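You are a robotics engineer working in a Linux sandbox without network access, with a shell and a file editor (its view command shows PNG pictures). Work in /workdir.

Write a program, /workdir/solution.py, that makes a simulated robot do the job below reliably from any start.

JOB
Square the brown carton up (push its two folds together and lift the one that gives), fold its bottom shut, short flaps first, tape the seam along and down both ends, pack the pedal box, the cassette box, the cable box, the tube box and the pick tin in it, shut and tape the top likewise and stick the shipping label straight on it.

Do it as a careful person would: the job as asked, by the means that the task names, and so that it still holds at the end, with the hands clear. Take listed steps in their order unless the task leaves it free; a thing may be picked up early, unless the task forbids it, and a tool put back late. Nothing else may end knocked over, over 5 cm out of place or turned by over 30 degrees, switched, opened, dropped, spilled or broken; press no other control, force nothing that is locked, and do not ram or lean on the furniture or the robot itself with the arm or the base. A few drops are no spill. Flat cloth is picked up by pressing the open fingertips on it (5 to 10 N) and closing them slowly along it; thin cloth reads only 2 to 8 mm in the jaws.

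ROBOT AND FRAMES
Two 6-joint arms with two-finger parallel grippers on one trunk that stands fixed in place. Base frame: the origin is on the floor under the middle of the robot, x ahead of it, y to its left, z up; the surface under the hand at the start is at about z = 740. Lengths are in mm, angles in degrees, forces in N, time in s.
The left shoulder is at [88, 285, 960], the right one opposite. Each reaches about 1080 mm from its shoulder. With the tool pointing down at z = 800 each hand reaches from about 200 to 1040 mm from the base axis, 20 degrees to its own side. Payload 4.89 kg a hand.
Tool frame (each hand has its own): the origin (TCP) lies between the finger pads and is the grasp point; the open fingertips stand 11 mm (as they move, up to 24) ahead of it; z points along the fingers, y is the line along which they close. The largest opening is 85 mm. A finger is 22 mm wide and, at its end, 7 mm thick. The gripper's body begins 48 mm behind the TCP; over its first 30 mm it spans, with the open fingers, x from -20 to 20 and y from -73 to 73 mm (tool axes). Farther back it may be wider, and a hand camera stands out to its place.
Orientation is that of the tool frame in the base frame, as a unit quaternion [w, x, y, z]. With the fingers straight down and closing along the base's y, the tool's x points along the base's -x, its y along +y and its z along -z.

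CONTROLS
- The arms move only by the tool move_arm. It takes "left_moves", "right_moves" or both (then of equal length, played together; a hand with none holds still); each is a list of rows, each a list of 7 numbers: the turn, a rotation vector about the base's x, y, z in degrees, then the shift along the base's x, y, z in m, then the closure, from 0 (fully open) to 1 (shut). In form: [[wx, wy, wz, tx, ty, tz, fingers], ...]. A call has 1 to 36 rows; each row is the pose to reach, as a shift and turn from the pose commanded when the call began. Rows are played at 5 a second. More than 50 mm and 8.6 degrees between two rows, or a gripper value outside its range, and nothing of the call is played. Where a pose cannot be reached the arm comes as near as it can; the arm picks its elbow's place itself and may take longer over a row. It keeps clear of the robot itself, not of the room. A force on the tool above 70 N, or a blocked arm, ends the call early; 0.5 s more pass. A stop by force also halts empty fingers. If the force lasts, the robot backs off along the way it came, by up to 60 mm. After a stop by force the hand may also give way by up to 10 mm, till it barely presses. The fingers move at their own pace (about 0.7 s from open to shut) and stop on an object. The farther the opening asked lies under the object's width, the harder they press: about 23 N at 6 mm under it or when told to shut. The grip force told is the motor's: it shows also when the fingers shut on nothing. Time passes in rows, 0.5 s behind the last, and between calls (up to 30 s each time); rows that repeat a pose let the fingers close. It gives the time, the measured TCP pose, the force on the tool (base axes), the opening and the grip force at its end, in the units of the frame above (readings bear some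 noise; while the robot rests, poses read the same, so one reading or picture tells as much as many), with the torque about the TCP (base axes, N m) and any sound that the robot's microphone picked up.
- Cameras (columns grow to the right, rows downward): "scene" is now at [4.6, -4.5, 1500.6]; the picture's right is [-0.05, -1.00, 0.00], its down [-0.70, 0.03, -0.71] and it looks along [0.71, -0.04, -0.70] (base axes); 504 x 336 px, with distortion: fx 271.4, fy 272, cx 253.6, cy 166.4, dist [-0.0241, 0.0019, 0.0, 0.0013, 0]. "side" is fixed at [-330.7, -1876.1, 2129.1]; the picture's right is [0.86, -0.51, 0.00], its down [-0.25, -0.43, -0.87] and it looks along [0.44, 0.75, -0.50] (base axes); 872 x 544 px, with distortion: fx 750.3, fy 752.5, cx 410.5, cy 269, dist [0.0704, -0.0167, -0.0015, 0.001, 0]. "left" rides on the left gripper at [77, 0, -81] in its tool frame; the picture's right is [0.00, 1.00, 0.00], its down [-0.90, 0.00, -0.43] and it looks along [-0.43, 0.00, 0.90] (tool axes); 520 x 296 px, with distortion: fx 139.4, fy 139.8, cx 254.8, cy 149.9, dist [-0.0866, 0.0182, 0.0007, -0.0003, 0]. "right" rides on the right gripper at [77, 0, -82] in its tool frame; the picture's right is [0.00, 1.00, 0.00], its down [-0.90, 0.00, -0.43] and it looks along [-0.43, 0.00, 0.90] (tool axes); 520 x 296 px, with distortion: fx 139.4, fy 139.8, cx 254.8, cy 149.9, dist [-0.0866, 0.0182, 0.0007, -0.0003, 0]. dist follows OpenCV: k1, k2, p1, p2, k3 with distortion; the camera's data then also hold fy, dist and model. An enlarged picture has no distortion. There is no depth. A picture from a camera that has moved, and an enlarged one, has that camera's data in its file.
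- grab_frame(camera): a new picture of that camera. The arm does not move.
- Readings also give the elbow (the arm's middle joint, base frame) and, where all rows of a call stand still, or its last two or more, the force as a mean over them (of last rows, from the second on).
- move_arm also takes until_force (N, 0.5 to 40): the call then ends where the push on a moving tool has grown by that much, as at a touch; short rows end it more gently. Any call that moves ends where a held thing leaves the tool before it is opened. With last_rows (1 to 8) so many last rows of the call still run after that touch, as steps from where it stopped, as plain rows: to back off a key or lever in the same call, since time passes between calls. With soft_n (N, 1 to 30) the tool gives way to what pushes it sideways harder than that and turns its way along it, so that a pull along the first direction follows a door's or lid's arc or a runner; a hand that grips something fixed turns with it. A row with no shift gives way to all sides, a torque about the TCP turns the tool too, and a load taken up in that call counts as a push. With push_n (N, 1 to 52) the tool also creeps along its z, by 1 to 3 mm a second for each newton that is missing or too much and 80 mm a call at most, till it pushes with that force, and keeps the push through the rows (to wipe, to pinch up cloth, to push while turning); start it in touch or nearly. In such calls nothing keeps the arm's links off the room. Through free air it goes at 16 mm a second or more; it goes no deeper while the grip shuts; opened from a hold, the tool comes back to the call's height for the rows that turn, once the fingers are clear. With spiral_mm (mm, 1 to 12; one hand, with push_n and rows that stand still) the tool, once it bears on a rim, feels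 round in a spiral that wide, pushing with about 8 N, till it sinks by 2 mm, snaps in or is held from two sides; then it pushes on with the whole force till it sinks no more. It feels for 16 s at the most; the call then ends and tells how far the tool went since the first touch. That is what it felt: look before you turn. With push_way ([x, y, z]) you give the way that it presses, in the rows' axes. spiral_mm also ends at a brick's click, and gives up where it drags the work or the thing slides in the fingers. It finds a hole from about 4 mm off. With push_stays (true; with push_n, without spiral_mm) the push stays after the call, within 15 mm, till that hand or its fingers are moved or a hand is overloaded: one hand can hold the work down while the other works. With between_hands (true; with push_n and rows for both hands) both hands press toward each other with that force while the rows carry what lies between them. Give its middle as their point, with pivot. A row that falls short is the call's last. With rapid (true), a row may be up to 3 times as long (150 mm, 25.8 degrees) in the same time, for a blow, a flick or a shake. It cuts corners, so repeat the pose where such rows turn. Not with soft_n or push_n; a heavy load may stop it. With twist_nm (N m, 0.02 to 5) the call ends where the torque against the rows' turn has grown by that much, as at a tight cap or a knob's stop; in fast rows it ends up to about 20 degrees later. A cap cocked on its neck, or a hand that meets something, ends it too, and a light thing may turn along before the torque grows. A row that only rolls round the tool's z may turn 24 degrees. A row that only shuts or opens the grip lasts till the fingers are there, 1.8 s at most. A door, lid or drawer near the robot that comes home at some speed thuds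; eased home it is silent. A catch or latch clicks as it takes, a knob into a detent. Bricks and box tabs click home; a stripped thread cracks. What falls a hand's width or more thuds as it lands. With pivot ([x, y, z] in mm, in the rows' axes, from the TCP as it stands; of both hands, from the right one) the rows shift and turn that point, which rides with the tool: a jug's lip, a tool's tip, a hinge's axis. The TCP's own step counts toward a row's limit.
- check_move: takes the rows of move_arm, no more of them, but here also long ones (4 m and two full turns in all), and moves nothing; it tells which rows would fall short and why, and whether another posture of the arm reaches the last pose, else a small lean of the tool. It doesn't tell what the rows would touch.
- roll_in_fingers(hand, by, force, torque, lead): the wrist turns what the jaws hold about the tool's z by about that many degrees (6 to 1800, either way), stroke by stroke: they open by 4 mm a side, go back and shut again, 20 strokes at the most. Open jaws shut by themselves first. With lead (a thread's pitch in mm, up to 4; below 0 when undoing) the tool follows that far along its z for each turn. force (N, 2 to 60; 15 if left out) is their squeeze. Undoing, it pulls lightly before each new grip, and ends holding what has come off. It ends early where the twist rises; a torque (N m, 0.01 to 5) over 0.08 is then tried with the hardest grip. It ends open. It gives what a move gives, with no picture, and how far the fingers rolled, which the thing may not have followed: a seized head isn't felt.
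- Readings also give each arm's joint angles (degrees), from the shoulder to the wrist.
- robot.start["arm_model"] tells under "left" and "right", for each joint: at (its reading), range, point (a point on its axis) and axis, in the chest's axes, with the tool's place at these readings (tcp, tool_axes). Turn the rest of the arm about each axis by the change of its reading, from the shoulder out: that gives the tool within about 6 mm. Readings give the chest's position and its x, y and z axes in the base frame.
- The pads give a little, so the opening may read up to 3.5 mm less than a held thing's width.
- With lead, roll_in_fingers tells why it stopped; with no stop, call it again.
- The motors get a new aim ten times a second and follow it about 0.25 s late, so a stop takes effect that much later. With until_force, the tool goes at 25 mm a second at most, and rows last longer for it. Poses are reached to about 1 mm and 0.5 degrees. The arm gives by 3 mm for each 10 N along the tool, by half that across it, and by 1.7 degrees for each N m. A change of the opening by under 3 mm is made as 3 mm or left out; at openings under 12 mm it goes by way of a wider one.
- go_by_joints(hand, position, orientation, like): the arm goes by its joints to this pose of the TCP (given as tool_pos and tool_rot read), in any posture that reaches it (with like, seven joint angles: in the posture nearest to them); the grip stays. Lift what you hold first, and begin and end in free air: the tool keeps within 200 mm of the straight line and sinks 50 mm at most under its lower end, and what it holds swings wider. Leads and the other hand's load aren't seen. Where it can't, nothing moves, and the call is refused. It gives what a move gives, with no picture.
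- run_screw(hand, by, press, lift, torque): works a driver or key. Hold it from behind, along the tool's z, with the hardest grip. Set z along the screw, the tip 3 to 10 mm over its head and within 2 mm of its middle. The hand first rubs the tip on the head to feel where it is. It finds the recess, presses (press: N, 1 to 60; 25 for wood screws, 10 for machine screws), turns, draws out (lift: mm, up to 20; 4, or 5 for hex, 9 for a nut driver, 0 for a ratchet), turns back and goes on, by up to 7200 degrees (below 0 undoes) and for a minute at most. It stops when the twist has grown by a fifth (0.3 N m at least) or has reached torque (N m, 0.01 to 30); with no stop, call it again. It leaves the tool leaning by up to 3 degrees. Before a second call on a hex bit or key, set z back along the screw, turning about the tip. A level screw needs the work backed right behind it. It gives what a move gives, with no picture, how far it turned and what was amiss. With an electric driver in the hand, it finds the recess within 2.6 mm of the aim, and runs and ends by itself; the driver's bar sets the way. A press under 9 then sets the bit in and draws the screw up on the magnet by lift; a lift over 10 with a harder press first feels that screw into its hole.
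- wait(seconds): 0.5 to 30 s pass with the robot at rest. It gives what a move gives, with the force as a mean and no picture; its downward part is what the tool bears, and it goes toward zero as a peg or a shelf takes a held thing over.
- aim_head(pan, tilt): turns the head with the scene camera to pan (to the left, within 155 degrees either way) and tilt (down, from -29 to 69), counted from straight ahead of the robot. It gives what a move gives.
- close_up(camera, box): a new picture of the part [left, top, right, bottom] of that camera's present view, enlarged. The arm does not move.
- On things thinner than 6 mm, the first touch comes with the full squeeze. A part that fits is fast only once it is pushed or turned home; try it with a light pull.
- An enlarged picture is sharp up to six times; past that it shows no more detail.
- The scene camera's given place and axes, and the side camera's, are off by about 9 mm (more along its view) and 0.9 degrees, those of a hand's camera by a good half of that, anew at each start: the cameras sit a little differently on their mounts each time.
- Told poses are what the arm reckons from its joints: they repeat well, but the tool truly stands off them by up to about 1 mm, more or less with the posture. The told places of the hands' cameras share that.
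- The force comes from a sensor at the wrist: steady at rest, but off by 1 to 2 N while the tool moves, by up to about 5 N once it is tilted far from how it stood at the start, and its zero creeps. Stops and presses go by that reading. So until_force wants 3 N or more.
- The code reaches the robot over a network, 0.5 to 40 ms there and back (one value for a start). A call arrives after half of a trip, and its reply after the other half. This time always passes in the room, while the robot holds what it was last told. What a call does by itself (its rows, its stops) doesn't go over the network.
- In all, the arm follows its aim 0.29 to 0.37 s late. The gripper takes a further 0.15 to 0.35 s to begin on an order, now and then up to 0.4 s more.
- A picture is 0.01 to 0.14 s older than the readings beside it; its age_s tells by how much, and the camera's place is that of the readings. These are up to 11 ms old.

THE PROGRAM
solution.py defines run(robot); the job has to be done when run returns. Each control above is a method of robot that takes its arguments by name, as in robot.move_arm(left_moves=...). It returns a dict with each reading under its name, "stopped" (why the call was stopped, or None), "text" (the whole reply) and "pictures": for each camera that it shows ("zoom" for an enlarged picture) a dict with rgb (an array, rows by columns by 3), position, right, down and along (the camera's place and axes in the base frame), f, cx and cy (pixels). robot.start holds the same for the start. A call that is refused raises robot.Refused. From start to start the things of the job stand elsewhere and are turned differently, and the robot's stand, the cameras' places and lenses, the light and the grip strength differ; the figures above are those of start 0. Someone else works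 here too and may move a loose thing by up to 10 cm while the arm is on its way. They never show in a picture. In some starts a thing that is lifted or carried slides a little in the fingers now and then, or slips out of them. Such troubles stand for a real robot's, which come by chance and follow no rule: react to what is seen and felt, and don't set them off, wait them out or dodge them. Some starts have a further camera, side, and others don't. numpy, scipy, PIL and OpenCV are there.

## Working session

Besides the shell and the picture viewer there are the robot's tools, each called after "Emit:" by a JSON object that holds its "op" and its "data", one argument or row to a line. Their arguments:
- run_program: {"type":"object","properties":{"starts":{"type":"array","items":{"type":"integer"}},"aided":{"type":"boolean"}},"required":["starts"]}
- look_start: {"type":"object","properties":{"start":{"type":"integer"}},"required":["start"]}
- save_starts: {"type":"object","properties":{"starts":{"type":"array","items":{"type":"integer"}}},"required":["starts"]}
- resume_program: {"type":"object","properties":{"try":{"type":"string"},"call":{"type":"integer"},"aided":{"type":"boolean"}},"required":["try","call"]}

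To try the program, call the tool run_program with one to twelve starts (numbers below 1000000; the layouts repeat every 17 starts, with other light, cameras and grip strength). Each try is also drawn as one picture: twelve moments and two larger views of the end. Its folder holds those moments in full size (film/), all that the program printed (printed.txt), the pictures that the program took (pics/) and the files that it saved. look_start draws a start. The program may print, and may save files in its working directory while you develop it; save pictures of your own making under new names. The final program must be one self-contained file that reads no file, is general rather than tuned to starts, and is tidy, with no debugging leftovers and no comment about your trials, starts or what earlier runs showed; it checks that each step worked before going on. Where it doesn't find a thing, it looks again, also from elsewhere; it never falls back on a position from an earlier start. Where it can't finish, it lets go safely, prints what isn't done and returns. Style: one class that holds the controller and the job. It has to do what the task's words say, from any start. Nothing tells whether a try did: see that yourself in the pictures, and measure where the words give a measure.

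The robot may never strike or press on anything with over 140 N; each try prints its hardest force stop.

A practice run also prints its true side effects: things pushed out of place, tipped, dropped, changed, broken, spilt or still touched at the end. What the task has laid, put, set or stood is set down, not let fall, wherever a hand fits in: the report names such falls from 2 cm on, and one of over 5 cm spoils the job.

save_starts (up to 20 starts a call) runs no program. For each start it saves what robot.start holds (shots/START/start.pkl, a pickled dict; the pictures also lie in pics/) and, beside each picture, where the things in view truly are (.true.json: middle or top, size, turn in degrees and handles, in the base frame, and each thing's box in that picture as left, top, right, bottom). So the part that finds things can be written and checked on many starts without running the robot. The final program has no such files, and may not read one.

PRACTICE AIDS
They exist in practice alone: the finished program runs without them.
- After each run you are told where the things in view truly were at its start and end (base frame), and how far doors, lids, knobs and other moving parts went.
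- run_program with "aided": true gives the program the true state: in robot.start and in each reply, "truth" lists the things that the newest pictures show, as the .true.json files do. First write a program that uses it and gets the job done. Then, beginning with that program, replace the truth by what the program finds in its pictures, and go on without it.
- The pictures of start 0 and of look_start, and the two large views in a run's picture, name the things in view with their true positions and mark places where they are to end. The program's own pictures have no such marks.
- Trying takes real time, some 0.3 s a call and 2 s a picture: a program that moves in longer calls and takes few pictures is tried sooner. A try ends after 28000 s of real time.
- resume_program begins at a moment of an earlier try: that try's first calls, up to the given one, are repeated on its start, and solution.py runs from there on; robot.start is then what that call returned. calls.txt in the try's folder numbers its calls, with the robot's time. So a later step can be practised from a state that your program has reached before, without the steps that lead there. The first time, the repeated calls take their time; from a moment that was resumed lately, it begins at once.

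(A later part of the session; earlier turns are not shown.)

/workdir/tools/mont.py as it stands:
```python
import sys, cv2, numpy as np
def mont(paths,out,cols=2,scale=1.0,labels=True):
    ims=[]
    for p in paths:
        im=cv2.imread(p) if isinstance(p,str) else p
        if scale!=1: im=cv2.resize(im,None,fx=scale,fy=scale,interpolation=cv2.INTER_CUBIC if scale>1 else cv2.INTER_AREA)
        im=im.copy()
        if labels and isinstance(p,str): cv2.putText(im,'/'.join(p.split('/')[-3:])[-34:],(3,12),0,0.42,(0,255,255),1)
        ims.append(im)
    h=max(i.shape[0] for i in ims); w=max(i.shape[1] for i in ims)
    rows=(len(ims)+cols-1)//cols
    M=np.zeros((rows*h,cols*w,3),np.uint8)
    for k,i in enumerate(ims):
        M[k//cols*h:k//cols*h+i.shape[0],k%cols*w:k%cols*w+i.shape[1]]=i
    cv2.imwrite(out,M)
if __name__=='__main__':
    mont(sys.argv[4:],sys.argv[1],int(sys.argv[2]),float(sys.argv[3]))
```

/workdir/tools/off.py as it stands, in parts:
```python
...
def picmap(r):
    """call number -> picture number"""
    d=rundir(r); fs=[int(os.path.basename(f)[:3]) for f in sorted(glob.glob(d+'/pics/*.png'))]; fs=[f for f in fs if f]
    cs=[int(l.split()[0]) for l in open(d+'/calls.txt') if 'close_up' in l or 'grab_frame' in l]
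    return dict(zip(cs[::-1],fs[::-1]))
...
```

Emit:
{"op": "run_program", "data": {
  "starts": [142,143,144,145,146,147,148,149,150,151,152,153]
}}

```text
start 142: the program ran to its end; ended at 229 s after 302 calls; force stops 0; side effects: none; picture: runs/121_start142/film.png
truly, at the start (base frame, mm): pedal box middle [823.0, 439.0, 764.0], turned -84.0 degrees; brown carton inside top [602.0, 55.0, 818.0], turned -71.0 degrees; cassette box middle [733.0, 435.0, 780.0], turned -89.0 degrees; cable box middle [637.0, 440.0, 759.0], turned -83.0 degrees; tube box middle [798.0, 326.0, 762.0], turned 1.0 degrees; pick tin middle [658.0, 326.0, 755.0], turned 7.0 degrees; shipping label middle [697.0, -521.0, 815.0], turned -63.0 degrees; brown carton back bottom flap middle [608.0, -102.0, 751.0], turned to 0.0 degrees (shut 90.0, open 0.0); brown carton right bottom flap middle [623.0, -134.0, 744.0], turned to -0.0 degrees (shut 90.0, open 0.0); brown carton back wall middle [692.0, -73.0, 751.0], turned to 178.0 degrees (shut 90.0, open 0.0); brown carton front bottom flap middle [560.0, 40.0, 742.0], turned to 0.0 degrees (shut 90.0, open 0.0); brown carton right wall middle [703.0, -107.0, 744.0], turned to 2.0 degrees (shut 90.0, open 0.0); brown carton left bottom flap middle [552.0, 75.0, 748.0], turned to 0.0 degrees (shut 90.0, open 0.0); brown carton left wall middle [633.0, 102.0, 748.0], turned to 2.0 degrees (shut 90.0, open 0.0); brown carton back top flap middle [776.0, -45.0, 751.0], turned to 0.0 degrees (shut 90.0, open 0.0); brown carton right top flap middle [784.0, -79.0, 744.0], turned to -0.0 degrees (shut 90.0, open 0.0)
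truly, at the end (base frame, mm): pedal box middle [823.0, 439.0, 764.0], turned -84.0 degrees; brown carton inside top [649.0, 75.0, 818.0], turned -87.0 degrees; cassette box middle [733.0, 435.0, 780.0], turned -89.0 degrees; cable box middle [637.0, 440.0, 759.0], turned -83.0 degrees; tube box middle [798.0, 326.0, 762.0], turned 1.0 degrees; pick tin middle [658.0, 326.0, 755.0], turned 7.0 degrees; shipping label middle [697.0, -521.0, 815.0], turned -63.0 degrees; label feeder middle [699.0, -520.0, 777.0], turned -63.0 degrees; white order tray middle [730.0, 395.0, 746.0], turned -87.0 degrees; red tape gun middle [682.0, -308.0, 769.0], turned 7.0 degrees
truly, parts that move: brown carton back bottom flap turns from 90 (shut) to 0 (open) degrees: 0 at the start, 0 to 0 on the way, -0 at the end; brown carton right bottom flap turns from 90 (shut) to 0 (open) degrees: -0 at the start, -0 to -0 on the way, -0 at the end; brown carton back wall turns from 90 (shut) to 0 (open) degrees: 178 at the start, 169.5 to 178 on the way, 169.5 at the end; brown carton front bottom flap turns from 90 (shut) to 0 (open) degrees: 0 at the start, 0 to 0 on the way, 0 at the end; brown carton right wall turns from 90 (shut) to 0 (open) degrees: 2 at the start, 2 to 10.5 on the way, 10.5 at the end; brown carton left bottom flap turns from 90 (shut) to 0 (open) degrees: 0 at the start, 0 to 0 on the way, 0 at the end; brown carton left wall turns from 90 (shut) to 0 (open) degrees: 2 at the start, 2 to 10.5 on the way, 10.5 at the end; brown carton back top flap turns from 90 (shut) to 0 (open) degrees: 0 at the start, 0 to 0 on the way, -0 at the end
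Trying again: the folds do not give.
Trying again: the flat carton is nowhere to be seen.
Trying again: the flat carton is nowhere to be seen.
Giving up: the flat carton is nowhere to be seen. Not done: square the carton up; fold the bottom shut; tape the bottom; turn the carton upright; pack the five things; fold the top shut; tape the top; stick the label on.

start 143: the program ran to its end; ended at 853 s after 540 calls; force stops 0; side effects: none; picture: runs/121_start143/film.png
truly, at the start (base frame, mm): brown carton middle [688.0, 13.0, 742.0], turned -89.0 degrees; pedal box middle [796.0, 305.0, 764.0], turned -90.0 degrees; brown carton inside top [644.0, 12.0, 818.0], turned -89.0 degrees; cassette box middle [706.0, 309.0, 780.0], turned -95.0 degrees; cable box middle [612.0, 324.0, 759.0], turned -89.0 degrees; tube box middle [761.0, 194.0, 762.0], turned -5.0 degrees; pick tin middle [621.0, 208.0, 755.0], turned 1.0 degrees; shipping label middle [786.0, -491.0, 815.0], turned -91.0 degrees; white order tray middle [699.0, 269.0, 746.0], turned -93.0 degrees; brown carton back bottom flap middle [602.0, -139.0, 751.0], turned to 0.0 degrees (shut 90.0, open 0.0); brown carton right bottom flap middle [607.0, -174.0, 744.0], turned to -0.0 degrees (shut 90.0, open 0.0); brown carton back wall middle [691.0, -137.0, 751.0], turned to 178.0 degrees (shut 90.0, open 0.0); red tape gun middle [668.0, -316.0, 769.0], turned -2.0 degrees; brown carton front bottom flap middle [599.0, 11.0, 742.0], turned to 0.0 degrees (shut 90.0, open 0.0); brown carton left bottom flap middle [603.0, 47.0, 748.0], turned to 0.0 degrees (shut 90.0, open 0.0); brown carton back top flap middle [780.0, -135.0, 751.0], turned to 0.0 degrees (shut 90.0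, open 0.0)
truly, at the end (base frame, mm): brown carton middle [756.0, 45.0, 792.0], turned -41.0 degrees; pedal box middle [664.0, 30.0, 767.0], turned -131.0 degrees; brown carton inside top [706.0, -13.0, 748.0], turned -41.0 degrees; cassette box middle [772.0, -63.0, 783.0], turned -131.0 degrees; cable box middle [731.0, -19.0, 761.0], turned 50.0 degrees; tube box middle [663.0, 36.0, 805.0], turned 50.0 degrees; pick tin middle [730.0, -23.0, 787.0], turned 50.0 degrees; shipping label middle [678.0, -35.0, 845.0], turned 50.0 degrees; label feeder middle [774.0, -491.0, 777.0], turned -91.0 degrees; red tape gun middle [668.0, -340.0, 769.0], turned -2.0 degrees; white order tray middle [699.0, 269.0, 746.0], turned -93.0 degrees
truly, parts that move: brown carton back bottom flap turns from 90 (shut) to 0 (open) degrees: 0 at the start, 0 to 90.3 on the way, 90 at the end; brown carton right bottom flap turns from 90 (shut) to 0 (open) degrees: -0 at the start, -0 to 98.5 on the way, 89.7 at the end; brown carton back wall turns from 90 (shut) to 0 (open) degrees: 178 at the start, 85.4 to 178 on the way, 92.4 at the end; brown carton front bottom flap turns from 90 (shut) to 0 (open) degrees: 0 at the start, -0.4 to 90.3 on the way, 90 at the end; brown carton left bottom flap turns from 90 (shut) to 0 (open) degrees: 0 at the start, 0 to 98.6 on the way, 89.7 at the end; brown carton back top flap turns from 90 (shut) to 0 (open) degrees: 0 at the start, -38.2 to 90.3 on the way, 90.2 at the end; brown carton left wall turns from 90 (shut) to 0 (open) degrees: 2 at the start, 2 to 94.6 on the way, 87.6 at the end; brown carton left top flap turns from 90 (shut) to 0 (open) degrees: 0 at the start, 0 to 98.3 on the way, 89.9 at the end
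The carton is packed, taped and labelled.

start 144: the program ran to its end; ended at 816 s after 511 calls; force stops 0; side effects: none; picture: runs/121_start144/film.png
truly, at the start (base frame, mm): brown carton middle [754.0, -3.0, 742.0], turned 9.0 degrees; pedal box middle [934.0, 326.0, 764.0], turned -105.0 degrees; brown carton inside top [761.0, -47.0, 818.0], turned 9.0 degrees; cassette box middle [848.0, 353.0, 780.0], turned -110.0 degrees; cable box middle [761.0, 392.0, 759.0], turned -104.0 degrees; tube box middle [871.0, 228.0, 762.0], turned -20.0 degrees; pick tin middle [740.0, 278.0, 755.0], turned -14.0 degrees; shipping label middle [787.0, -559.0, 815.0], turned -115.0 degrees; white order tray middle [831.0, 317.0, 746.0], turned -108.0 degrees; brown carton left top flap middle [706.0, 76.0, 748.0], turned to 0.0 degrees (shut 90.0, open 0.0); brown carton front top flap middle [740.0, 85.0, 742.0], turned to 0.0 degrees (shut 90.0, open 0.0); brown carton back top flap middle [889.0, 108.0, 751.0], turned to 0.0 degrees (shut 90.0, open 0.0); brown carton left wall middle [719.0, -8.0, 748.0], turned to 2.0 degrees (shut 90.0, open 0.0); brown carton left bottom flap middle [732.0, -92.0, 748.0], turned to 0.0 degrees (shut 90.0, open 0.0); red tape gun middle [784.0, -366.0, 769.0], turned -8.0 degrees; brown carton front bottom flap middle [767.0, -90.0, 742.0], turned to 0.0 degrees (shut 90.0, open 0.0)
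truly, at the end (base frame, mm): brown carton middle [770.0, 35.0, 792.0], turned -43.0 degrees; pedal box middle [680.0, 23.0, 767.0], turned -132.0 degrees; brown carton inside top [718.0, -22.0, 748.0], turned -43.0 degrees; cassette box middle [787.0, -72.0, 783.0], turned -132.0 degrees; cable box middle [747.0, -29.0, 761.0], turned -131.0 degrees; tube box middle [680.0, 23.0, 805.0], turned 48.0 degrees; pick tin middle [746.0, -33.0, 787.0], turned 48.0 degrees; shipping label middle [687.0, -45.0, 845.0], turned 47.0 degrees; label feeder middle [786.0, -559.0, 777.0], turned -115.0 degrees; red tape gun middle [789.0, -361.0, 769.0], turned -8.0 degrees
truly, parts that move: brown carton left top flap turns from 90 (shut) to 0 (open) degrees: 0 at the start, 0 to 98.4 on the way, 89.9 at the end; brown carton front top flap turns from 90 (shut) to 0 (open) degrees: 0 at the start, -0.3 to 90.3 on the way, 90.2 at the end; brown carton back top flap turns from 90 (shut) to 0 (open) degrees: 0 at the start, -38.1 to 90.3 on the way, 90.2 at the end; brown carton left wall turns from 90 (shut) to 0 (open) degrees: 2 at the start, 2 to 91.3 on the way, 87.5 at the end; brown carton left bottom flap turns from 90 (shut) to 0 (open) degrees: 0 at the start, 0 to 99 on the way, 89.7 at the end; brown carton front bottom flap turns from 90 (shut) to 0 (open) degrees: 0 at the start, -0.4 to 90.3 on the way, 90 at the end; brown carton back wall turns from 90 (shut) to 0 (open) degrees: 178 at the start, 88.7 to 178 on the way, 92.5 at the end; brown carton right top flap turns from 90 (shut) to 0 (open) degrees: -0 at the start, -0 to 97.6 on the way, 89.9 at the end
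Trying again: the tape gun slipped out of the fingers.
The carton is packed, taped and labelled.

start 145: the program ran to its end; ended at 739 s after 458 calls; force stops 0; side effects: none; picture: runs/121_start145/film.png
truly, at the start (base frame, mm): pedal box middle [681.0, 445.0, 764.0], turned 91.0 degrees; brown carton inside top [737.0, 179.0, 818.0], turned -97.0 degrees; cassette box middle [771.0, 442.0, 780.0], turned 86.0 degrees; cable box middle [865.0, 428.0, 759.0], turned 92.0 degrees; tube box middle [715.0, 556.0, 762.0], turned 176.0 degrees; pick tin middle [855.0, 543.0, 755.0], turned -178.0 degrees; shipping label middle [838.0, -374.0, 815.0], turned -67.0 degrees; brown carton back bottom flap middle [674.0, 36.0, 751.0], turned to 0.0 degrees (shut 90.0, open 0.0); brown carton right bottom flap middle [674.0, 1.0, 744.0], turned to -0.0 degrees (shut 90.0, open 0.0); brown carton back wall middle [762.0, 25.0, 751.0], turned to 178.0 degrees (shut 90.0, open 0.0); white order tray middle [777.0, 482.0, 746.0], turned 88.0 degrees; brown carton front bottom flap middle [693.0, 185.0, 742.0], turned to 0.0 degrees (shut 90.0, open 0.0); red tape gun middle [786.0, -184.0, 769.0], turned -6.0 degrees; brown carton left bottom flap middle [701.0, 219.0, 748.0], turned to 0.0 degrees (shut 90.0, open 0.0); brown carton back top flap middle [851.0, 14.0, 751.0], turned to 0.0 degrees (shut 90.0, open 0.0); brown carton left wall middle [785.0, 209.0, 748.0], turned to 2.0 degrees (shut 90.0, open 0.0)
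truly, at the end (base frame, mm): brown carton middle [772.0, 69.0, 792.0], turned -43.0 degrees; pedal box middle [681.0, 59.0, 767.0], turned -132.0 degrees; brown carton inside top [720.0, 13.0, 748.0], turned -43.0 degrees; cassette box middle [788.0, -38.0, 783.0], turned 47.0 degrees; cable box middle [749.0, 4.0, 761.0], turned -132.0 degrees; tube box middle [684.0, 58.0, 805.0], turned -133.0 degrees; pick tin middle [749.0, 0.0, 787.0], turned -132.0 degrees; shipping label middle [693.0, -9.0, 845.0], turned 48.0 degrees; white order tray middle [777.0, 481.0, 746.0], turned 88.0 degrees; label feeder middle [827.0, -379.0, 777.0], turned -66.0 degrees
truly, parts that move: brown carton back bottom flap turns from 90 (shut) to 0 (open) degrees: 0 at the start, 0 to 90.3 on the way, 90 at the end; brown carton right bottom flap turns from 90 (shut) to 0 (open) degrees: -0 at the start, -0 to 98.1 on the way, 89.7 at the end; brown carton back wall turns from 90 (shut) to 0 (open) degrees: 178 at the start, 89 to 178 on the way, 92.3 at the end; brown carton front bottom flap turns from 90 (shut) to 0 (open) degrees: 0 at the start, 0 to 90.3 on the way, 90 at the end; brown carton left bottom flap turns from 90 (shut) to 0 (open) degrees: 0 at the start, 0 to 99.2 on the way, 89.7 at the end; brown carton back top flap turns from 90 (shut) to 0 (open) degrees: 0 at the start, -38.3 to 90.3 on the way, 90.2 at the end; brown carton left wall turns from 90 (shut) to 0 (open) degrees: 2 at the start, 2 to 91 on the way, 87.7 at the end; brown carton left top flap turns from 90 (shut) to 0 (open) degrees: 0 at the start, 0 to 98.6 on the way, 89.9 at the end
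The carton is packed, taped and labelled.

start 146: the program ran to its end; ended at 847 s after 529 calls; force stops 0; side effects: none; picture: runs/121_start146/film.png
truly, at the start (base frame, mm): pedal box middle [840.0, 415.0, 764.0], turned -89.0 degrees; brown carton inside top [676.0, 97.0, 818.0], turned -70.0 degrees; cassette box middle [750.0, 418.0, 780.0], turned -94.0 degrees; cable box middle [656.0, 432.0, 759.0], turned -88.0 degrees; tube box middle [806.0, 304.0, 762.0], turned -4.0 degrees; pick tin middle [667.0, 316.0, 755.0], turned 2.0 degrees; shipping label middle [764.0, -434.0, 815.0], turned -76.0 degrees; white order tray middle [744.0, 378.0, 746.0], turned -92.0 degrees; brown carton back bottom flap middle [685.0, -59.0, 751.0], turned to 0.0 degrees (shut 90.0, open 0.0); brown carton right bottom flap middle [701.0, -90.0, 744.0], turned to -0.0 degrees (shut 90.0, open 0.0); red tape gun middle [754.0, -241.0, 769.0], turned 1.0 degrees; brown carton left bottom flap middle [626.0, 117.0, 748.0], turned to 0.0 degrees (shut 90.0, open 0.0); brown carton front bottom flap middle [635.0, 82.0, 742.0], turned to 0.0 degrees (shut 90.0, open 0.0); brown carton left wall middle [706.0, 146.0, 748.0], turned to 2.0 degrees (shut 90.0, open 0.0); brown carton back wall middle [769.0, -29.0, 751.0], turned to 178.0 degrees (shut 90.0, open 0.0); brown carton left top flap middle [786.0, 174.0, 748.0], turned to 0.0 degrees (shut 90.0, open 0.0)
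truly, at the end (base frame, mm): brown carton middle [756.0, 52.0, 792.0], turned -42.0 degrees; pedal box middle [664.0, 40.0, 767.0], turned 48.0 degrees; brown carton inside top [704.0, -5.0, 748.0], turned -42.0 degrees; cassette box middle [766.0, -59.0, 783.0], turned -133.0 degrees; cable box middle [735.0, -12.0, 761.0], turned 49.0 degrees; tube box middle [666.0, 44.0, 805.0], turned 48.0 degrees; pick tin middle [734.0, -16.0, 787.0], turned 49.0 degrees; shipping label middle [675.0, -26.0, 845.0], turned 49.0 degrees; label feeder middle [765.0, -433.0, 777.0], turned -75.0 degrees; white order tray middle [744.0, 378.0, 746.0], turned -92.0 degrees
truly, parts that move: brown carton back bottom flap turns from 90 (shut) to 0 (open) degrees: 0 at the start, 0 to 90.3 on the way, 90 at the end; brown carton right bottom flap turns from 90 (shut) to 0 (open) degrees: -0 at the start, -0 to 98.5 on the way, 89.7 at the end; brown carton left bottom flap turns from 90 (shut) to 0 (open) degrees: 0 at the start, 0 to 99.2 on the way, 89.7 at the end; brown carton front bottom flap turns from 90 (shut) to 0 (open) degrees: 0 at the start, -0.4 to 90.3 on the way, 90 at the end; brown carton left wall turns from 90 (shut) to 0 (open) degrees: 2 at the start, 2 to 90.6 on the way, 87.5 at the end; brown carton back wall turns from 90 (shut) to 0 (open) degrees: 178 at the start, 89.4 to 178 on the way, 92.5 at the end; brown carton left top flap turns from 90 (shut) to 0 (open) degrees: 0 at the start, 0 to 98.9 on the way, 89.9 at the end; brown carton front top flap turns from 90 (shut) to 0 (open) degrees: 0 at the start, 0 to 90.3 on the way, 90.2 at the end
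The carton is packed, taped and labelled.

start 147: the program ran to its end; ended at 848 s after 512 calls; force stops 0; side effects: none; picture: runs/121_start147/film.png
truly, at the start (base frame, mm): brown carton middle [759.0, -5.0, 742.0], turned -62.0 degrees; pedal box middle [713.0, 258.0, 764.0], turned 94.0 degrees; brown carton inside top [720.0, -25.0, 818.0], turned -62.0 degrees; cassette box middle [803.0, 259.0, 780.0], turned 89.0 degrees; cable box middle [898.0, 250.0, 759.0], turned 95.0 degrees; tube box middle [742.0, 370.0, 762.0], turned 179.0 degrees; pick tin middle [882.0, 364.0, 755.0], turned -175.0 degrees; shipping label middle [916.0, -549.0, 815.0], turned -75.0 degrees; brown carton front bottom flap middle [681.0, -46.0, 742.0], turned to 0.0 degrees (shut 90.0, open 0.0); brown carton left bottom flap middle [668.0, -13.0, 748.0], turned to 0.0 degrees (shut 90.0, open 0.0); brown carton back bottom flap middle [751.0, -179.0, 751.0], turned to 0.0 degrees (shut 90.0, open 0.0); brown carton left wall middle [743.0, 27.0, 748.0], turned to 2.0 degrees (shut 90.0, open 0.0); brown carton back wall middle [830.0, -137.0, 751.0], turned to 178.0 degrees (shut 90.0, open 0.0); brown carton right wall middle [846.0, -168.0, 744.0], turned to 2.0 degrees (shut 90.0, open 0.0)
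truly, at the end (base frame, mm): brown carton middle [763.0, 50.0, 792.0], turned -39.0 degrees; pedal box middle [676.0, 29.0, 767.0], turned -128.0 degrees; brown carton inside top [715.0, -10.0, 748.0], turned -39.0 degrees; cassette box middle [785.0, -57.0, 783.0], turned 52.0 degrees; cable box middle [742.0, -20.0, 761.0], turned -128.0 degrees; tube box middle [669.0, 34.0, 805.0], turned -128.0 degrees; pick tin middle [741.0, -18.0, 787.0], turned -128.0 degrees; shipping label middle [688.0, -36.0, 845.0], turned 52.0 degrees; red tape gun middle [790.0, -369.0, 769.0], turned 3.0 degrees; label feeder middle [915.0, -549.0, 777.0], turned -75.0 degrees
truly, parts that move: brown carton front bottom flap turns from 90 (shut) to 0 (open) degrees: 0 at the start, -0.2 to 90.3 on the way, 90 at the end; brown carton left bottom flap turns from 90 (shut) to 0 (open) degrees: 0 at the start, 0 to 99.2 on the way, 89.7 at the end; brown carton back bottom flap turns from 90 (shut) to 0 (open) degrees: 0 at the start, 0 to 90.3 on the way, 90 at the end; brown carton left wall turns from 90 (shut) to 0 (open) degrees: 2 at the start, 2 to 91.9 on the way, 88.6 at the end; brown carton back wall turns from 90 (shut) to 0 (open) degrees: 178 at the start, 88.1 to 178 on the way, 91.4 at the end; brown carton right wall turns from 90 (shut) to 0 (open) degrees: 2 at the start, 2 to 91.9 on the way, 88.6 at the end; brown carton left top flap turns from 90 (shut) to 0 (open) degrees: 0 at the start, 0 to 97.8 on the way, 89.9 at the end; brown carton front top flap turns from 90 (shut) to 0 (open) degrees: 0 at the start, -0.1 to 90.3 on the way, 90.2 at the end
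The carton is packed, taped and labelled.

start 148: the program ran to its end; ended at 860 s after 520 calls; force stops 0; side effects: none; picture: runs/121_start148/film.png
truly, at the start (base frame, mm): brown carton middle [761.0, 56.0, 742.0], turned -68.0 degrees; pedal box middle [871.0, 372.0, 764.0], turned -87.0 degrees; brown carton inside top [720.0, 40.0, 818.0], turned -68.0 degrees; cassette box middle [781.0, 371.0, 780.0], turned -92.0 degrees; cable box middle [686.0, 381.0, 759.0], turned -86.0 degrees; tube box middle [842.0, 260.0, 762.0], turned -2.0 degrees; pick tin middle [702.0, 266.0, 755.0], turned 4.0 degrees; shipping label middle [812.0, -489.0, 815.0], turned -110.0 degrees; red tape gun middle [767.0, -276.0, 769.0], turned 6.0 degrees; brown carton back bottom flap middle [734.0, -116.0, 751.0], turned to 0.0 degrees (shut 90.0, open 0.0); white order tray middle [776.0, 331.0, 746.0], turned -90.0 degrees; brown carton back wall middle [816.0, -83.0, 751.0], turned to 178.0 degrees (shut 90.0, open 0.0); label feeder middle [815.0, -490.0, 777.0], turned -110.0 degrees; brown carton front bottom flap middle [679.0, 23.0, 742.0], turned to 0.0 degrees (shut 90.0, open 0.0); brown carton back top flap middle [899.0, -51.0, 751.0], turned to 0.0 degrees (shut 90.0, open 0.0); brown carton left bottom flap middle [670.0, 58.0, 748.0], turned to 0.0 degrees (shut 90.0, open 0.0)
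truly, at the end (base frame, mm): brown carton middle [769.0, 37.0, 792.0], turned -42.0 degrees; pedal box middle [677.0, 23.0, 767.0], turned 48.0 degrees; brown carton inside top [718.0, -21.0, 748.0], turned -42.0 degrees; cassette box middle [784.0, -73.0, 783.0], turned -131.0 degrees; cable box middle [746.0, -28.0, 761.0], turned 48.0 degrees; tube box middle [674.0, 29.0, 805.0], turned 48.0 degrees; pick tin middle [745.0, -33.0, 787.0], turned 49.0 degrees; shipping label middle [689.0, -43.0, 845.0], turned 49.0 degrees; label feeder middle [799.0, -484.0, 777.0], turned -109.0 degrees; white order tray middle [776.0, 331.0, 746.0], turned -90.0 degrees
truly, parts that move: brown carton back bottom flap turns from 90 (shut) to 0 (open) degrees: 0 at the start, 0 to 90.3 on the way, 90 at the end; brown carton back wall turns from 90 (shut) to 0 (open) degrees: 178 at the start, 87.6 to 178 on the way, 92.3 at the end; brown carton front bottom flap turns from 90 (shut) to 0 (open) degrees: 0 at the start, 0 to 90.3 on the way, 90 at the end; brown carton back top flap turns from 90 (shut) to 0 (open) degrees: 0 at the start, -38.3 to 90.3 on the way, 90.2 at the end; brown carton left bottom flap turns from 90 (shut) to 0 (open) degrees: 0 at the start, 0 to 99.1 on the way, 89.7 at the end; brown carton left top flap turns from 90 (shut) to 0 (open) degrees: 0 at the start, 0 to 98.4 on the way, 89.9 at the end; brown carton left wall turns from 90 (shut) to 0 (open) degrees: 2 at the start, 2 to 92.4 on the way, 87.7 at the end; brown carton front top flap turns from 90 (shut) to 0 (open) degrees: 0 at the start, -0.1 to 90.3 on the way, 90.2 at the end
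The carton is packed, taped and labelled.

start 149: the program ran to its end; ended at 806 s after 492 calls; force stops 0; side effects: none; picture: runs/121_start149/film.png
truly, at the start (base frame, mm): pedal box middle [737.0, 405.0, 764.0], turned 8.0 degrees; brown carton inside top [745.0, -40.0, 818.0], turned -90.0 degrees; cassette box middle [745.0, 315.0, 780.0], turned 3.0 degrees; cable box middle [743.0, 220.0, 759.0], turned 9.0 degrees; tube box middle [851.0, 385.0, 762.0], turned 93.0 degrees; pick tin middle [856.0, 245.0, 755.0], turned 99.0 degrees; shipping label middle [857.0, -545.0, 815.0], turned -90.0 degrees; white order tray middle [785.0, 314.0, 746.0], turned 5.0 degrees; brown carton back bottom flap middle [701.0, -190.0, 751.0], turned to 0.0 degrees (shut 90.0, open 0.0); brown carton back wall middle [790.0, -190.0, 751.0], turned to 178.0 degrees (shut 90.0, open 0.0); red tape gun middle [809.0, -395.0, 769.0], turned 0.0 degrees; brown carton front bottom flap middle [701.0, -40.0, 742.0], turned to 0.0 degrees (shut 90.0, open 0.0); brown carton left bottom flap middle [705.0, -5.0, 748.0], turned to 0.0 degrees (shut 90.0, open 0.0); brown carton back top flap middle [879.0, -190.0, 751.0], turned to 0.0 degrees (shut 90.0, open 0.0); brown carton left wall middle [790.0, -5.0, 748.0], turned to 2.0 degrees (shut 90.0, open 0.0); brown carton left top flap middle [875.0, -5.0, 748.0], turned to 0.0 degrees (shut 90.0, open 0.0)
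truly, at the end (base frame, mm): brown carton middle [767.0, 43.0, 792.0], turned -41.0 degrees; pedal box middle [678.0, 30.0, 767.0], turned 50.0 degrees; brown carton inside top [717.0, -15.0, 748.0], turned -41.0 degrees; cassette box middle [784.0, -66.0, 783.0], turned 48.0 degrees; cable box middle [748.0, -23.0, 761.0], turned 50.0 degrees; tube box middle [677.0, 31.0, 805.0], turned -131.0 degrees; pick tin middle [743.0, -25.0, 787.0], turned -130.0 degrees; shipping label middle [690.0, -38.0, 845.0], turned 50.0 degrees; label feeder middle [857.0, -545.0, 777.0], turned -90.0 degrees; red tape gun middle [809.0, -392.0, 769.0], turned 0.0 degrees; white order tray middle [785.0, 314.0, 746.0], turned 5.0 degrees
truly, parts that move: brown carton back bottom flap turns from 90 (shut) to 0 (open) degrees: 0 at the start, 0 to 90.3 on the way, 90 at the end; brown carton back wall turns from 90 (shut) to 0 (open) degrees: 178 at the start, 89.5 to 178 on the way, 92.5 at the end; brown carton front bottom flap turns from 90 (shut) to 0 (open) degrees: 0 at the start, -0.7 to 90.3 on the way, 90 at the end; brown carton left bottom flap turns from 90 (shut) to 0 (open) degrees: 0 at the start, 0 to 98 on the way, 89.7 at the end; brown carton back top flap turns from 90 (shut) to 0 (open) degrees: 0 at the start, -38.2 to 90.3 on the way, 90.2 at the end; brown carton left wall turns from 90 (shut) to 0 (open) degrees: 2 at the start, 2 to 90.5 on the way, 87.5 at the end; brown carton left top flap turns from 90 (shut) to 0 (open) degrees: 0 at the start, 0 to 97.9 on the way, 89.9 at the end; brown carton right top flap turns from 90 (shut) to 0 (open) degrees: -0 at the start, -0 to 97.4 on the way, 89.9 at the end
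The carton is packed, taped and labelled.

start 150: the program ran to its end; ended at 866 s after 520 calls; force stops 0; side effects: none; picture: runs/121_start150/film.png
truly, at the start (base frame, mm): brown carton middle [774.0, 104.0, 742.0], turned 81.0 degrees; pedal box middle [793.0, 567.0, 764.0], turned -84.0 degrees; brown carton inside top [818.0, 97.0, 818.0], turned 81.0 degrees; cassette box middle [703.0, 563.0, 780.0], turned -89.0 degrees; cable box middle [608.0, 568.0, 759.0], turned -83.0 degrees; tube box middle [769.0, 454.0, 762.0], turned 1.0 degrees; pick tin middle [628.0, 454.0, 755.0], turned 7.0 degrees; shipping label middle [747.0, -445.0, 815.0], turned -78.0 degrees; brown carton left top flap middle [684.0, 82.0, 748.0], turned to 0.0 degrees (shut 90.0, open 0.0); red tape gun middle [721.0, -242.0, 769.0], turned 2.0 degrees; brown carton front top flap middle [686.0, 117.0, 742.0], turned to 0.0 degrees (shut 90.0, open 0.0); brown carton back top flap middle [709.0, 266.0, 751.0], turned to 0.0 degrees (shut 90.0, open 0.0); brown carton left wall middle [768.0, 69.0, 748.0], turned to 2.0 degrees (shut 90.0, open 0.0); white order tray middle [700.0, 523.0, 746.0], turned -87.0 degrees; brown carton left bottom flap middle [852.0, 56.0, 748.0], turned to 0.0 degrees (shut 90.0, open 0.0); brown carton back wall middle [797.0, 252.0, 751.0], turned to 178.0 degrees (shut 90.0, open 0.0)
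truly, at the end (base frame, mm): brown carton middle [749.0, 58.0, 792.0], turned -42.0 degrees; pedal box middle [657.0, 46.0, 767.0], turned 49.0 degrees; brown carton inside top [698.0, 1.0, 748.0], turned -42.0 degrees; cassette box middle [765.0, -50.0, 783.0], turned 48.0 degrees; cable box middle [726.0, -6.0, 761.0], turned 49.0 degrees; tube box middle [662.0, 44.0, 805.0], turned 48.0 degrees; pick tin middle [727.0, -12.0, 787.0], turned 49.0 degrees; shipping label middle [668.0, -22.0, 845.0], turned 48.0 degrees; white order tray middle [700.0, 523.0, 746.0], turned -87.0 degrees; label feeder middle [746.0, -445.0, 777.0], turned -78.0 degrees
truly, parts that move: brown carton left top flap turns from 90 (shut) to 0 (open) degrees: 0 at the start, 0 to 97.7 on the way, 89.9 at the end; brown carton front top flap turns from 90 (shut) to 0 (open) degrees: 0 at the start, 0 to 90.3 on the way, 90.2 at the end; brown carton back top flap turns from 90 (shut) to 0 (open) degrees: 0 at the start, -38.2 to 90.3 on the way, 90.2 at the end; brown carton left wall turns from 90 (shut) to 0 (open) degrees: 2 at the start, 2 to 90.7 on the way, 88 at the end; brown carton left bottom flap turns from 90 (shut) to 0 (open) degrees: 0 at the start, 0 to 98.5 on the way, 89.7 at the end; brown carton back wall turns from 90 (shut) to 0 (open) degrees: 178 at the start, 89.3 to 178 on the way, 92 at the end; brown carton right top flap turns from 90 (shut) to 0 (open) degrees: -0 at the start, -0.1 to 97.6 on the way, 89.9 at the end; brown carton back bottom flap turns from 90 (shut) to 0 (open) degrees: 0 at the start, 0 to 90.3 on the way, 90 at the end
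The carton is packed, taped and labelled.

start 151: the program ran to its end; ended at 757 s after 468 calls; force stops 0; side effects: none; picture: runs/121_start151/film.png
truly, at the start (base frame, mm): pedal box middle [911.0, 396.0, 764.0], turned -84.0 degrees; brown carton inside top [732.0, 54.0, 818.0], turned -78.0 degrees; cassette box middle [822.0, 391.0, 780.0], turned -89.0 degrees; cable box middle [726.0, 395.0, 759.0], turned -83.0 degrees; tube box middle [888.0, 283.0, 762.0], turned 1.0 degrees; pick tin middle [748.0, 281.0, 755.0], turned 7.0 degrees; shipping label middle [790.0, -488.0, 815.0], turned -85.0 degrees; brown carton back bottom flap middle [720.0, -102.0, 751.0], turned to 0.0 degrees (shut 90.0, open 0.0); brown carton right bottom flap middle [731.0, -135.0, 744.0], turned to -0.0 degrees (shut 90.0, open 0.0); red tape gun middle [787.0, -268.0, 769.0], turned -6.0 degrees; brown carton back wall middle [806.0, -83.0, 751.0], turned to 178.0 degrees (shut 90.0, open 0.0); brown carton front bottom flap middle [689.0, 45.0, 742.0], turned to 0.0 degrees (shut 90.0, open 0.0); brown carton left bottom flap middle [685.0, 80.0, 748.0], turned to 0.0 degrees (shut 90.0, open 0.0); white order tray middle [819.0, 351.0, 746.0], turned -87.0 degrees; brown carton right top flap middle [897.0, -100.0, 744.0], turned to -0.0 degrees (shut 90.0, open 0.0); brown carton back top flap middle [893.0, -65.0, 751.0], turned to 0.0 degrees (shut 90.0, open 0.0)
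truly, at the end (base frame, mm): brown carton middle [767.0, 45.0, 792.0], turned -42.0 degrees; pedal box middle [677.0, 29.0, 767.0], turned 51.0 degrees; brown carton inside top [716.0, -12.0, 748.0], turned -42.0 degrees; cassette box middle [785.0, -59.0, 783.0], turned 50.0 degrees; cable box middle [744.0, -21.0, 761.0], turned 49.0 degrees; tube box middle [675.0, 39.0, 805.0], turned 48.0 degrees; pick tin middle [743.0, -22.0, 787.0], turned 49.0 degrees; shipping label middle [687.0, -33.0, 845.0], turned 49.0 degrees; label feeder middle [778.0, -490.0, 777.0], turned -85.0 degrees; white order tray middle [819.0, 351.0, 746.0], turned -87.0 degrees
truly, parts that move: brown carton back bottom flap turns from 90 (shut) to 0 (open) degrees: 0 at the start, 0 to 90.3 on the way, 90 at the end; brown carton right bottom flap turns from 90 (shut) to 0 (open) degrees: -0 at the start, -0 to 98.2 on the way, 89.7 at the end; brown carton back wall turns from 90 (shut) to 0 (open) degrees: 178 at the start, 89.4 to 178 on the way, 92.5 at the end; brown carton front bottom flap turns from 90 (shut) to 0 (open) degrees: 0 at the start, -0.7 to 90.3 on the way, 90 at the end; brown carton left bottom flap turns from 90 (shut) to 0 (open) degrees: 0 at the start, 0 to 98.5 on the way, 89.7 at the end; brown carton right top flap turns from 90 (shut) to 0 (open) degrees: -0 at the start, -0 to 97.7 on the way, 89.9 at the end; brown carton back top flap turns from 90 (shut) to 0 (open) degrees: 0 at the start, -38.2 to 90.3 on the way, 90.2 at the end; brown carton left wall turns from 90 (shut) to 0 (open) degrees: 2 at the start, 2 to 90.6 on the way, 87.5 at the end
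The carton is packed, taped and labelled.

start 152: the program ran to its end; ended at 775 s after 467 calls; force stops 0; side effects: none; picture: runs/121_start152/film.png
truly, at the start (base frame, mm): pedal box middle [912.0, 374.0, 764.0], turned -106.0 degrees; brown carton inside top [723.0, 18.0, 818.0], turned -54.0 degrees; cassette box middle [827.0, 403.0, 780.0], turned -111.0 degrees; cable box middle [740.0, 444.0, 759.0], turned -105.0 degrees; tube box middle [847.0, 278.0, 762.0], turned -21.0 degrees; pick tin middle [717.0, 330.0, 755.0], turned -15.0 degrees; shipping label middle [881.0, -488.0, 815.0], turned -85.0 degrees; brown carton left bottom flap middle [669.0, 22.0, 748.0], turned to 0.0 degrees (shut 90.0, open 0.0); brown carton front bottom flap middle [687.0, -8.0, 742.0], turned to 0.0 degrees (shut 90.0, open 0.0); white order tray middle [809.0, 367.0, 746.0], turned -109.0 degrees; brown carton back bottom flap middle [776.0, -129.0, 751.0], turned to 0.0 degrees (shut 90.0, open 0.0); brown carton right bottom flap middle [800.0, -155.0, 744.0], turned to -0.0 degrees (shut 90.0, open 0.0); brown carton left wall middle [738.0, 73.0, 748.0], turned to 2.0 degrees (shut 90.0, open 0.0)
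truly, at the end (base frame, mm): brown carton middle [769.0, 43.0, 792.0], turned -42.0 degrees; pedal box middle [679.0, 30.0, 767.0], turned -132.0 degrees; brown carton inside top [718.0, -14.0, 748.0], turned -42.0 degrees; cassette box middle [786.0, -66.0, 783.0], turned -131.0 degrees; cable box middle [746.0, -22.0, 761.0], turned -132.0 degrees; tube box middle [677.0, 31.0, 805.0], turned 49.0 degrees; pick tin middle [745.0, -28.0, 787.0], turned 49.0 degrees; shipping label middle [688.0, -36.0, 845.0], turned 49.0 degrees; label feeder middle [880.0, -488.0, 777.0], turned -86.0 degrees; white order tray middle [809.0, 367.0, 746.0], turned -109.0 degrees
truly, parts that move: brown carton left bottom flap turns from 90 (shut) to 0 (open) degrees: 0 at the start, 0 to 99.8 on the way, 89.7 at the end; brown carton front bottom flap turns from 90 (shut) to 0 (open) degrees: 0 at the start, -0.1 to 90.3 on the way, 90 at the end; brown carton back bottom flap turns from 90 (shut) to 0 (open) degrees: 0 at the start, 0 to 90.3 on the way, 90 at the end; brown carton right bottom flap turns from 90 (shut) to 0 (open) degrees: -0 at the start, -0 to 98.3 on the way, 89.7 at the end; brown carton left wall turns from 90 (shut) to 0 (open) degrees: 2 at the start, 2 to 91 on the way, 87.5 at the end; brown carton left top flap turns from 90 (shut) to 0 (open) degrees: 0 at the start, 0 to 98.1 on the way, 89.9 at the end; brown carton front top flap turns from 90 (shut) to 0 (open) degrees: 0 at the start, 0 to 90.3 on the way, 90.2 at the end; brown carton right wall turns from 90 (shut) to 0 (open) degrees: 2 at the start, 2 to 91 on the way, 87.5 at the end
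The carton is packed, taped and labelled.

start 153: the program ran to its end; ended at 795 s after 503 calls; force stops 0; side effects: none; picture: runs/121_start153/film.png
truly, at the start (base frame, mm): pedal box middle [830.0, 388.0, 764.0], turned -84.0 degrees; brown carton inside top [718.0, 59.0, 818.0], turned -93.0 degrees; cassette box middle [740.0, 383.0, 780.0], turned -89.0 degrees; cable box middle [645.0, 387.0, 759.0], turned -83.0 degrees; tube box middle [807.0, 275.0, 762.0], turned 1.0 degrees; pick tin middle [667.0, 273.0, 755.0], turned 7.0 degrees; shipping label middle [735.0, -451.0, 815.0], turned -74.0 degrees; white order tray middle [738.0, 343.0, 746.0], turned -87.0 degrees; brown carton back bottom flap middle [667.0, -89.0, 751.0], turned to 0.0 degrees (shut 90.0, open 0.0); brown carton left bottom flap middle [680.0, 96.0, 748.0], turned to 0.0 degrees (shut 90.0, open 0.0); brown carton left wall middle [765.0, 92.0, 748.0], turned to 2.0 degrees (shut 90.0, open 0.0); brown carton back wall middle [756.0, -93.0, 751.0], turned to 178.0 degrees (shut 90.0, open 0.0); brown carton front bottom flap middle [674.0, 61.0, 742.0], turned to 0.0 degrees (shut 90.0, open 0.0); red tape gun middle [756.0, -267.0, 769.0], turned -5.0 degrees
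truly, at the end (base frame, mm): brown carton middle [757.0, 41.0, 792.0], turned -41.0 degrees; pedal box middle [664.0, 24.0, 767.0], turned 49.0 degrees; brown carton inside top [706.0, -17.0, 748.0], turned -41.0 degrees; cassette box middle [770.0, -70.0, 783.0], turned 48.0 degrees; cable box middle [730.0, -25.0, 761.0], turned 48.0 degrees; tube box middle [658.0, 33.0, 805.0], turned 49.0 degrees; pick tin middle [729.0, -29.0, 787.0], turned 49.0 degrees; shipping label middle [677.0, -39.0, 845.0], turned 49.0 degrees; label feeder middle [734.0, -452.0, 777.0], turned -74.0 degrees; white order tray middle [738.0, 343.0, 746.0], turned -87.0 degrees
truly, parts that move: brown carton back bottom flap turns from 90 (shut) to 0 (open) degrees: 0 at the start, 0 to 90.3 on the way, 90 at the end; brown carton left bottom flap turns from 90 (shut) to 0 (open) degrees: 0 at the start, 0 to 99.5 on the way, 89.7 at the end; brown carton left wall turns from 90 (shut) to 0 (open) degrees: 2 at the start, 2 to 94.9 on the way, 87.6 at the end; brown carton back wall turns from 90 (shut) to 0 (open) degrees: 178 at the start, 85.1 to 178 on the way, 92.4 at the end; brown carton front bottom flap turns from 90 (shut) to 0 (open) degrees: 0 at the start, -0.1 to 90.3 on the way, 90 at the end; brown carton left top flap turns from 90 (shut) to 0 (open) degrees: 0 at the start, 0 to 98.7 on the way, 89.9 at the end; brown carton front top flap turns from 90 (shut) to 0 (open) degrees: 0 at the start, 0 to 90.3 on the way, 90.2 at the end; brown carton right bottom flap turns from 90 (shut) to 0 (open) degrees: -0 at the start, -0 to 98.8 on the way, 89.7 at the end
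Trying again: the cassette box slipped out of the fingers.
The carton is packed, taped and labelled.
```

```bash
cd /workdir; python3 - <<'E'
import sys; sys.path.insert(0,'tools')
from off import *
r='121_start142'
pm=[(c,p) for c,p in sorted(picmap(r).items()) if 58<p<125]; print(pm)
E
sed -n 60,100p runs/121_start142/calls.txt | awk '{printf "%s:%s:%s ", $1,$2,substr($4,1,5)}'
```

```text
[(55, 60), (56, 61), (57, 62), (58, 63), (59, 64), (60, 65), (61, 66), (62, 67), (64, 69), (72, 79), (74, 82), (84, 95), (85, 96), (86, 97), (87, 98), (88, 99), (89, 100), (90, 101), (91, 102), (92, 103), (93, 104), (94, 105), (95, 106), (96, 107), (97, 108), (98, 109), (99, 110), (100, 111), (101, 112), (102, 113), (103, 114), (104, 115), (105, 116), (106, 117), (107, 118), (108, 119), (109, 120), (110, 121), (111, 122), (112, 123)]
60:39.5:close 61:39.6:close 62:39.7:close 63:43.7:move_ 64:43.7:close 65:45.4:move_ 66:46.5:move_ 67:47.6:move_ 68:48.7:move_ 69:50.5:move_ 70:51.6:move_ 71:55.5:move_ 72:55.5:close 73:59.0:move_ 74:59.0:close 75:62.0:move_ 76:63.3:move_ 77:68.2:move_ 78:70.3:move_ 79:71.4:move_ 80:74.7:move_ 81:76.5:move_ 82:77.6:move_ 83:81.1:move_ 84:81.1:close 85:81.2:close 86:81.2:close 87:81.7:close 88:81.8:close 89:81.8:close 90:81.9:close 91:82.1:close 92:82.3:close 93:82.5:close 94:82.7:close 95:82.9:close 96:83.1:close 97:83.3:close 98:83.5:close 99:83.7:close 100:83.8:close 
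```

View /workdir/runs/121_start142/film.png

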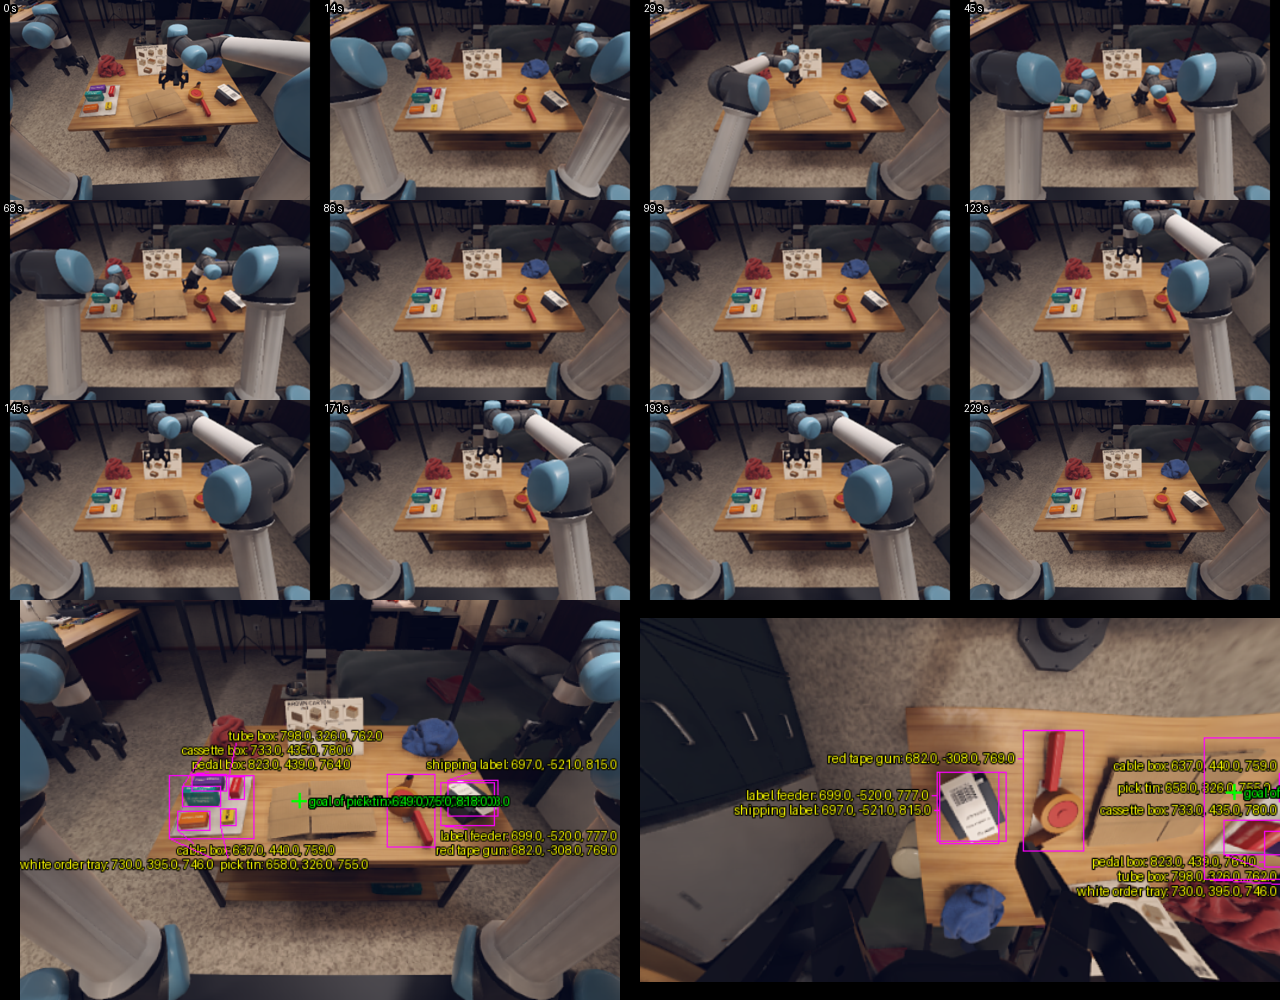

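```bash
cd /workdir && md5sum solution.py packer.py && wc -l solution.py && ls && cat tools/verify.py && ls runs 2>/dev/null | tail -20
```

```text
cc41bb88d021d2da110d2dc62e4aec72  solution.py
cc41bb88d021d2da110d2dc62e4aec72  packer.py
2055 solution.py
__pycache__
dev.py
grip.pkl
kin.py
lib.py
packer.py
pics
runs
shots
solution.py
src
stages.py
start0
tmp
tools
"""montage of the checking pictures of finished runs: bottom tape, its far wall, packed carton, top tape's far wall, label"""
import sys; sys.path.insert(0,'/workdir/tools')
from off import *
def shots(d):
    fs=sorted(glob.glob(d+'/pics/*.png')); J=[json.load(open(f[:-4]+'.json')) for f in fs]
    want=unit(vec(.43,.38,-.82))
    far=[i for i,(f,j) in enumerate(zip(fs,J)) if 'zoom' in f and 'right' in fs[i-1] and vec(*J[i-1]['along'])@want>.99 and J[i-2]['position'][2]>1400 and i>45]
    last=max(i for i,f in enumerate(fs) if f.endswith('left.png'))
    return [fs[i] for i in (far[0]-2,far[0],last-3,far[-1],len(fs)-1)],len(far)
if __name__=='__main__':
    ims=[]
    for d in [d for a in sys.argv[1:] for d in sorted(glob.glob(f'/workdir/runs/{a}*'))]:
        fs,n=shots(d); print(d[-12:],n,[os.path.basename(f)[:3] for f in fs])
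        for k,f in enumerate(fs):
            im=cv2.imread(f); h,w=im.shape[:2]; c=int(h*1.15)//2; im=cv2.resize(im[:,w//2-c:w//2+c],(299,260),interpolation=cv2.INTER_AREA)
            im=(255*(im/255.)**.8).astype(np.uint8)
            if k==0: cv2.putText(im,d.split('start')[-1],(4,18),0,.6,(255,255,0),2)
            ims.append(im)
    show(ims,5,299)
119_start135
119_start136
119_start137
119_start138
119_start139
119_start140
119_start141
120_start133
121_start142
121_start143
121_start144
121_start145
121_start146
121_start147
121_start148
121_start149
121_start150
121_start151
121_start152
121_start153
```

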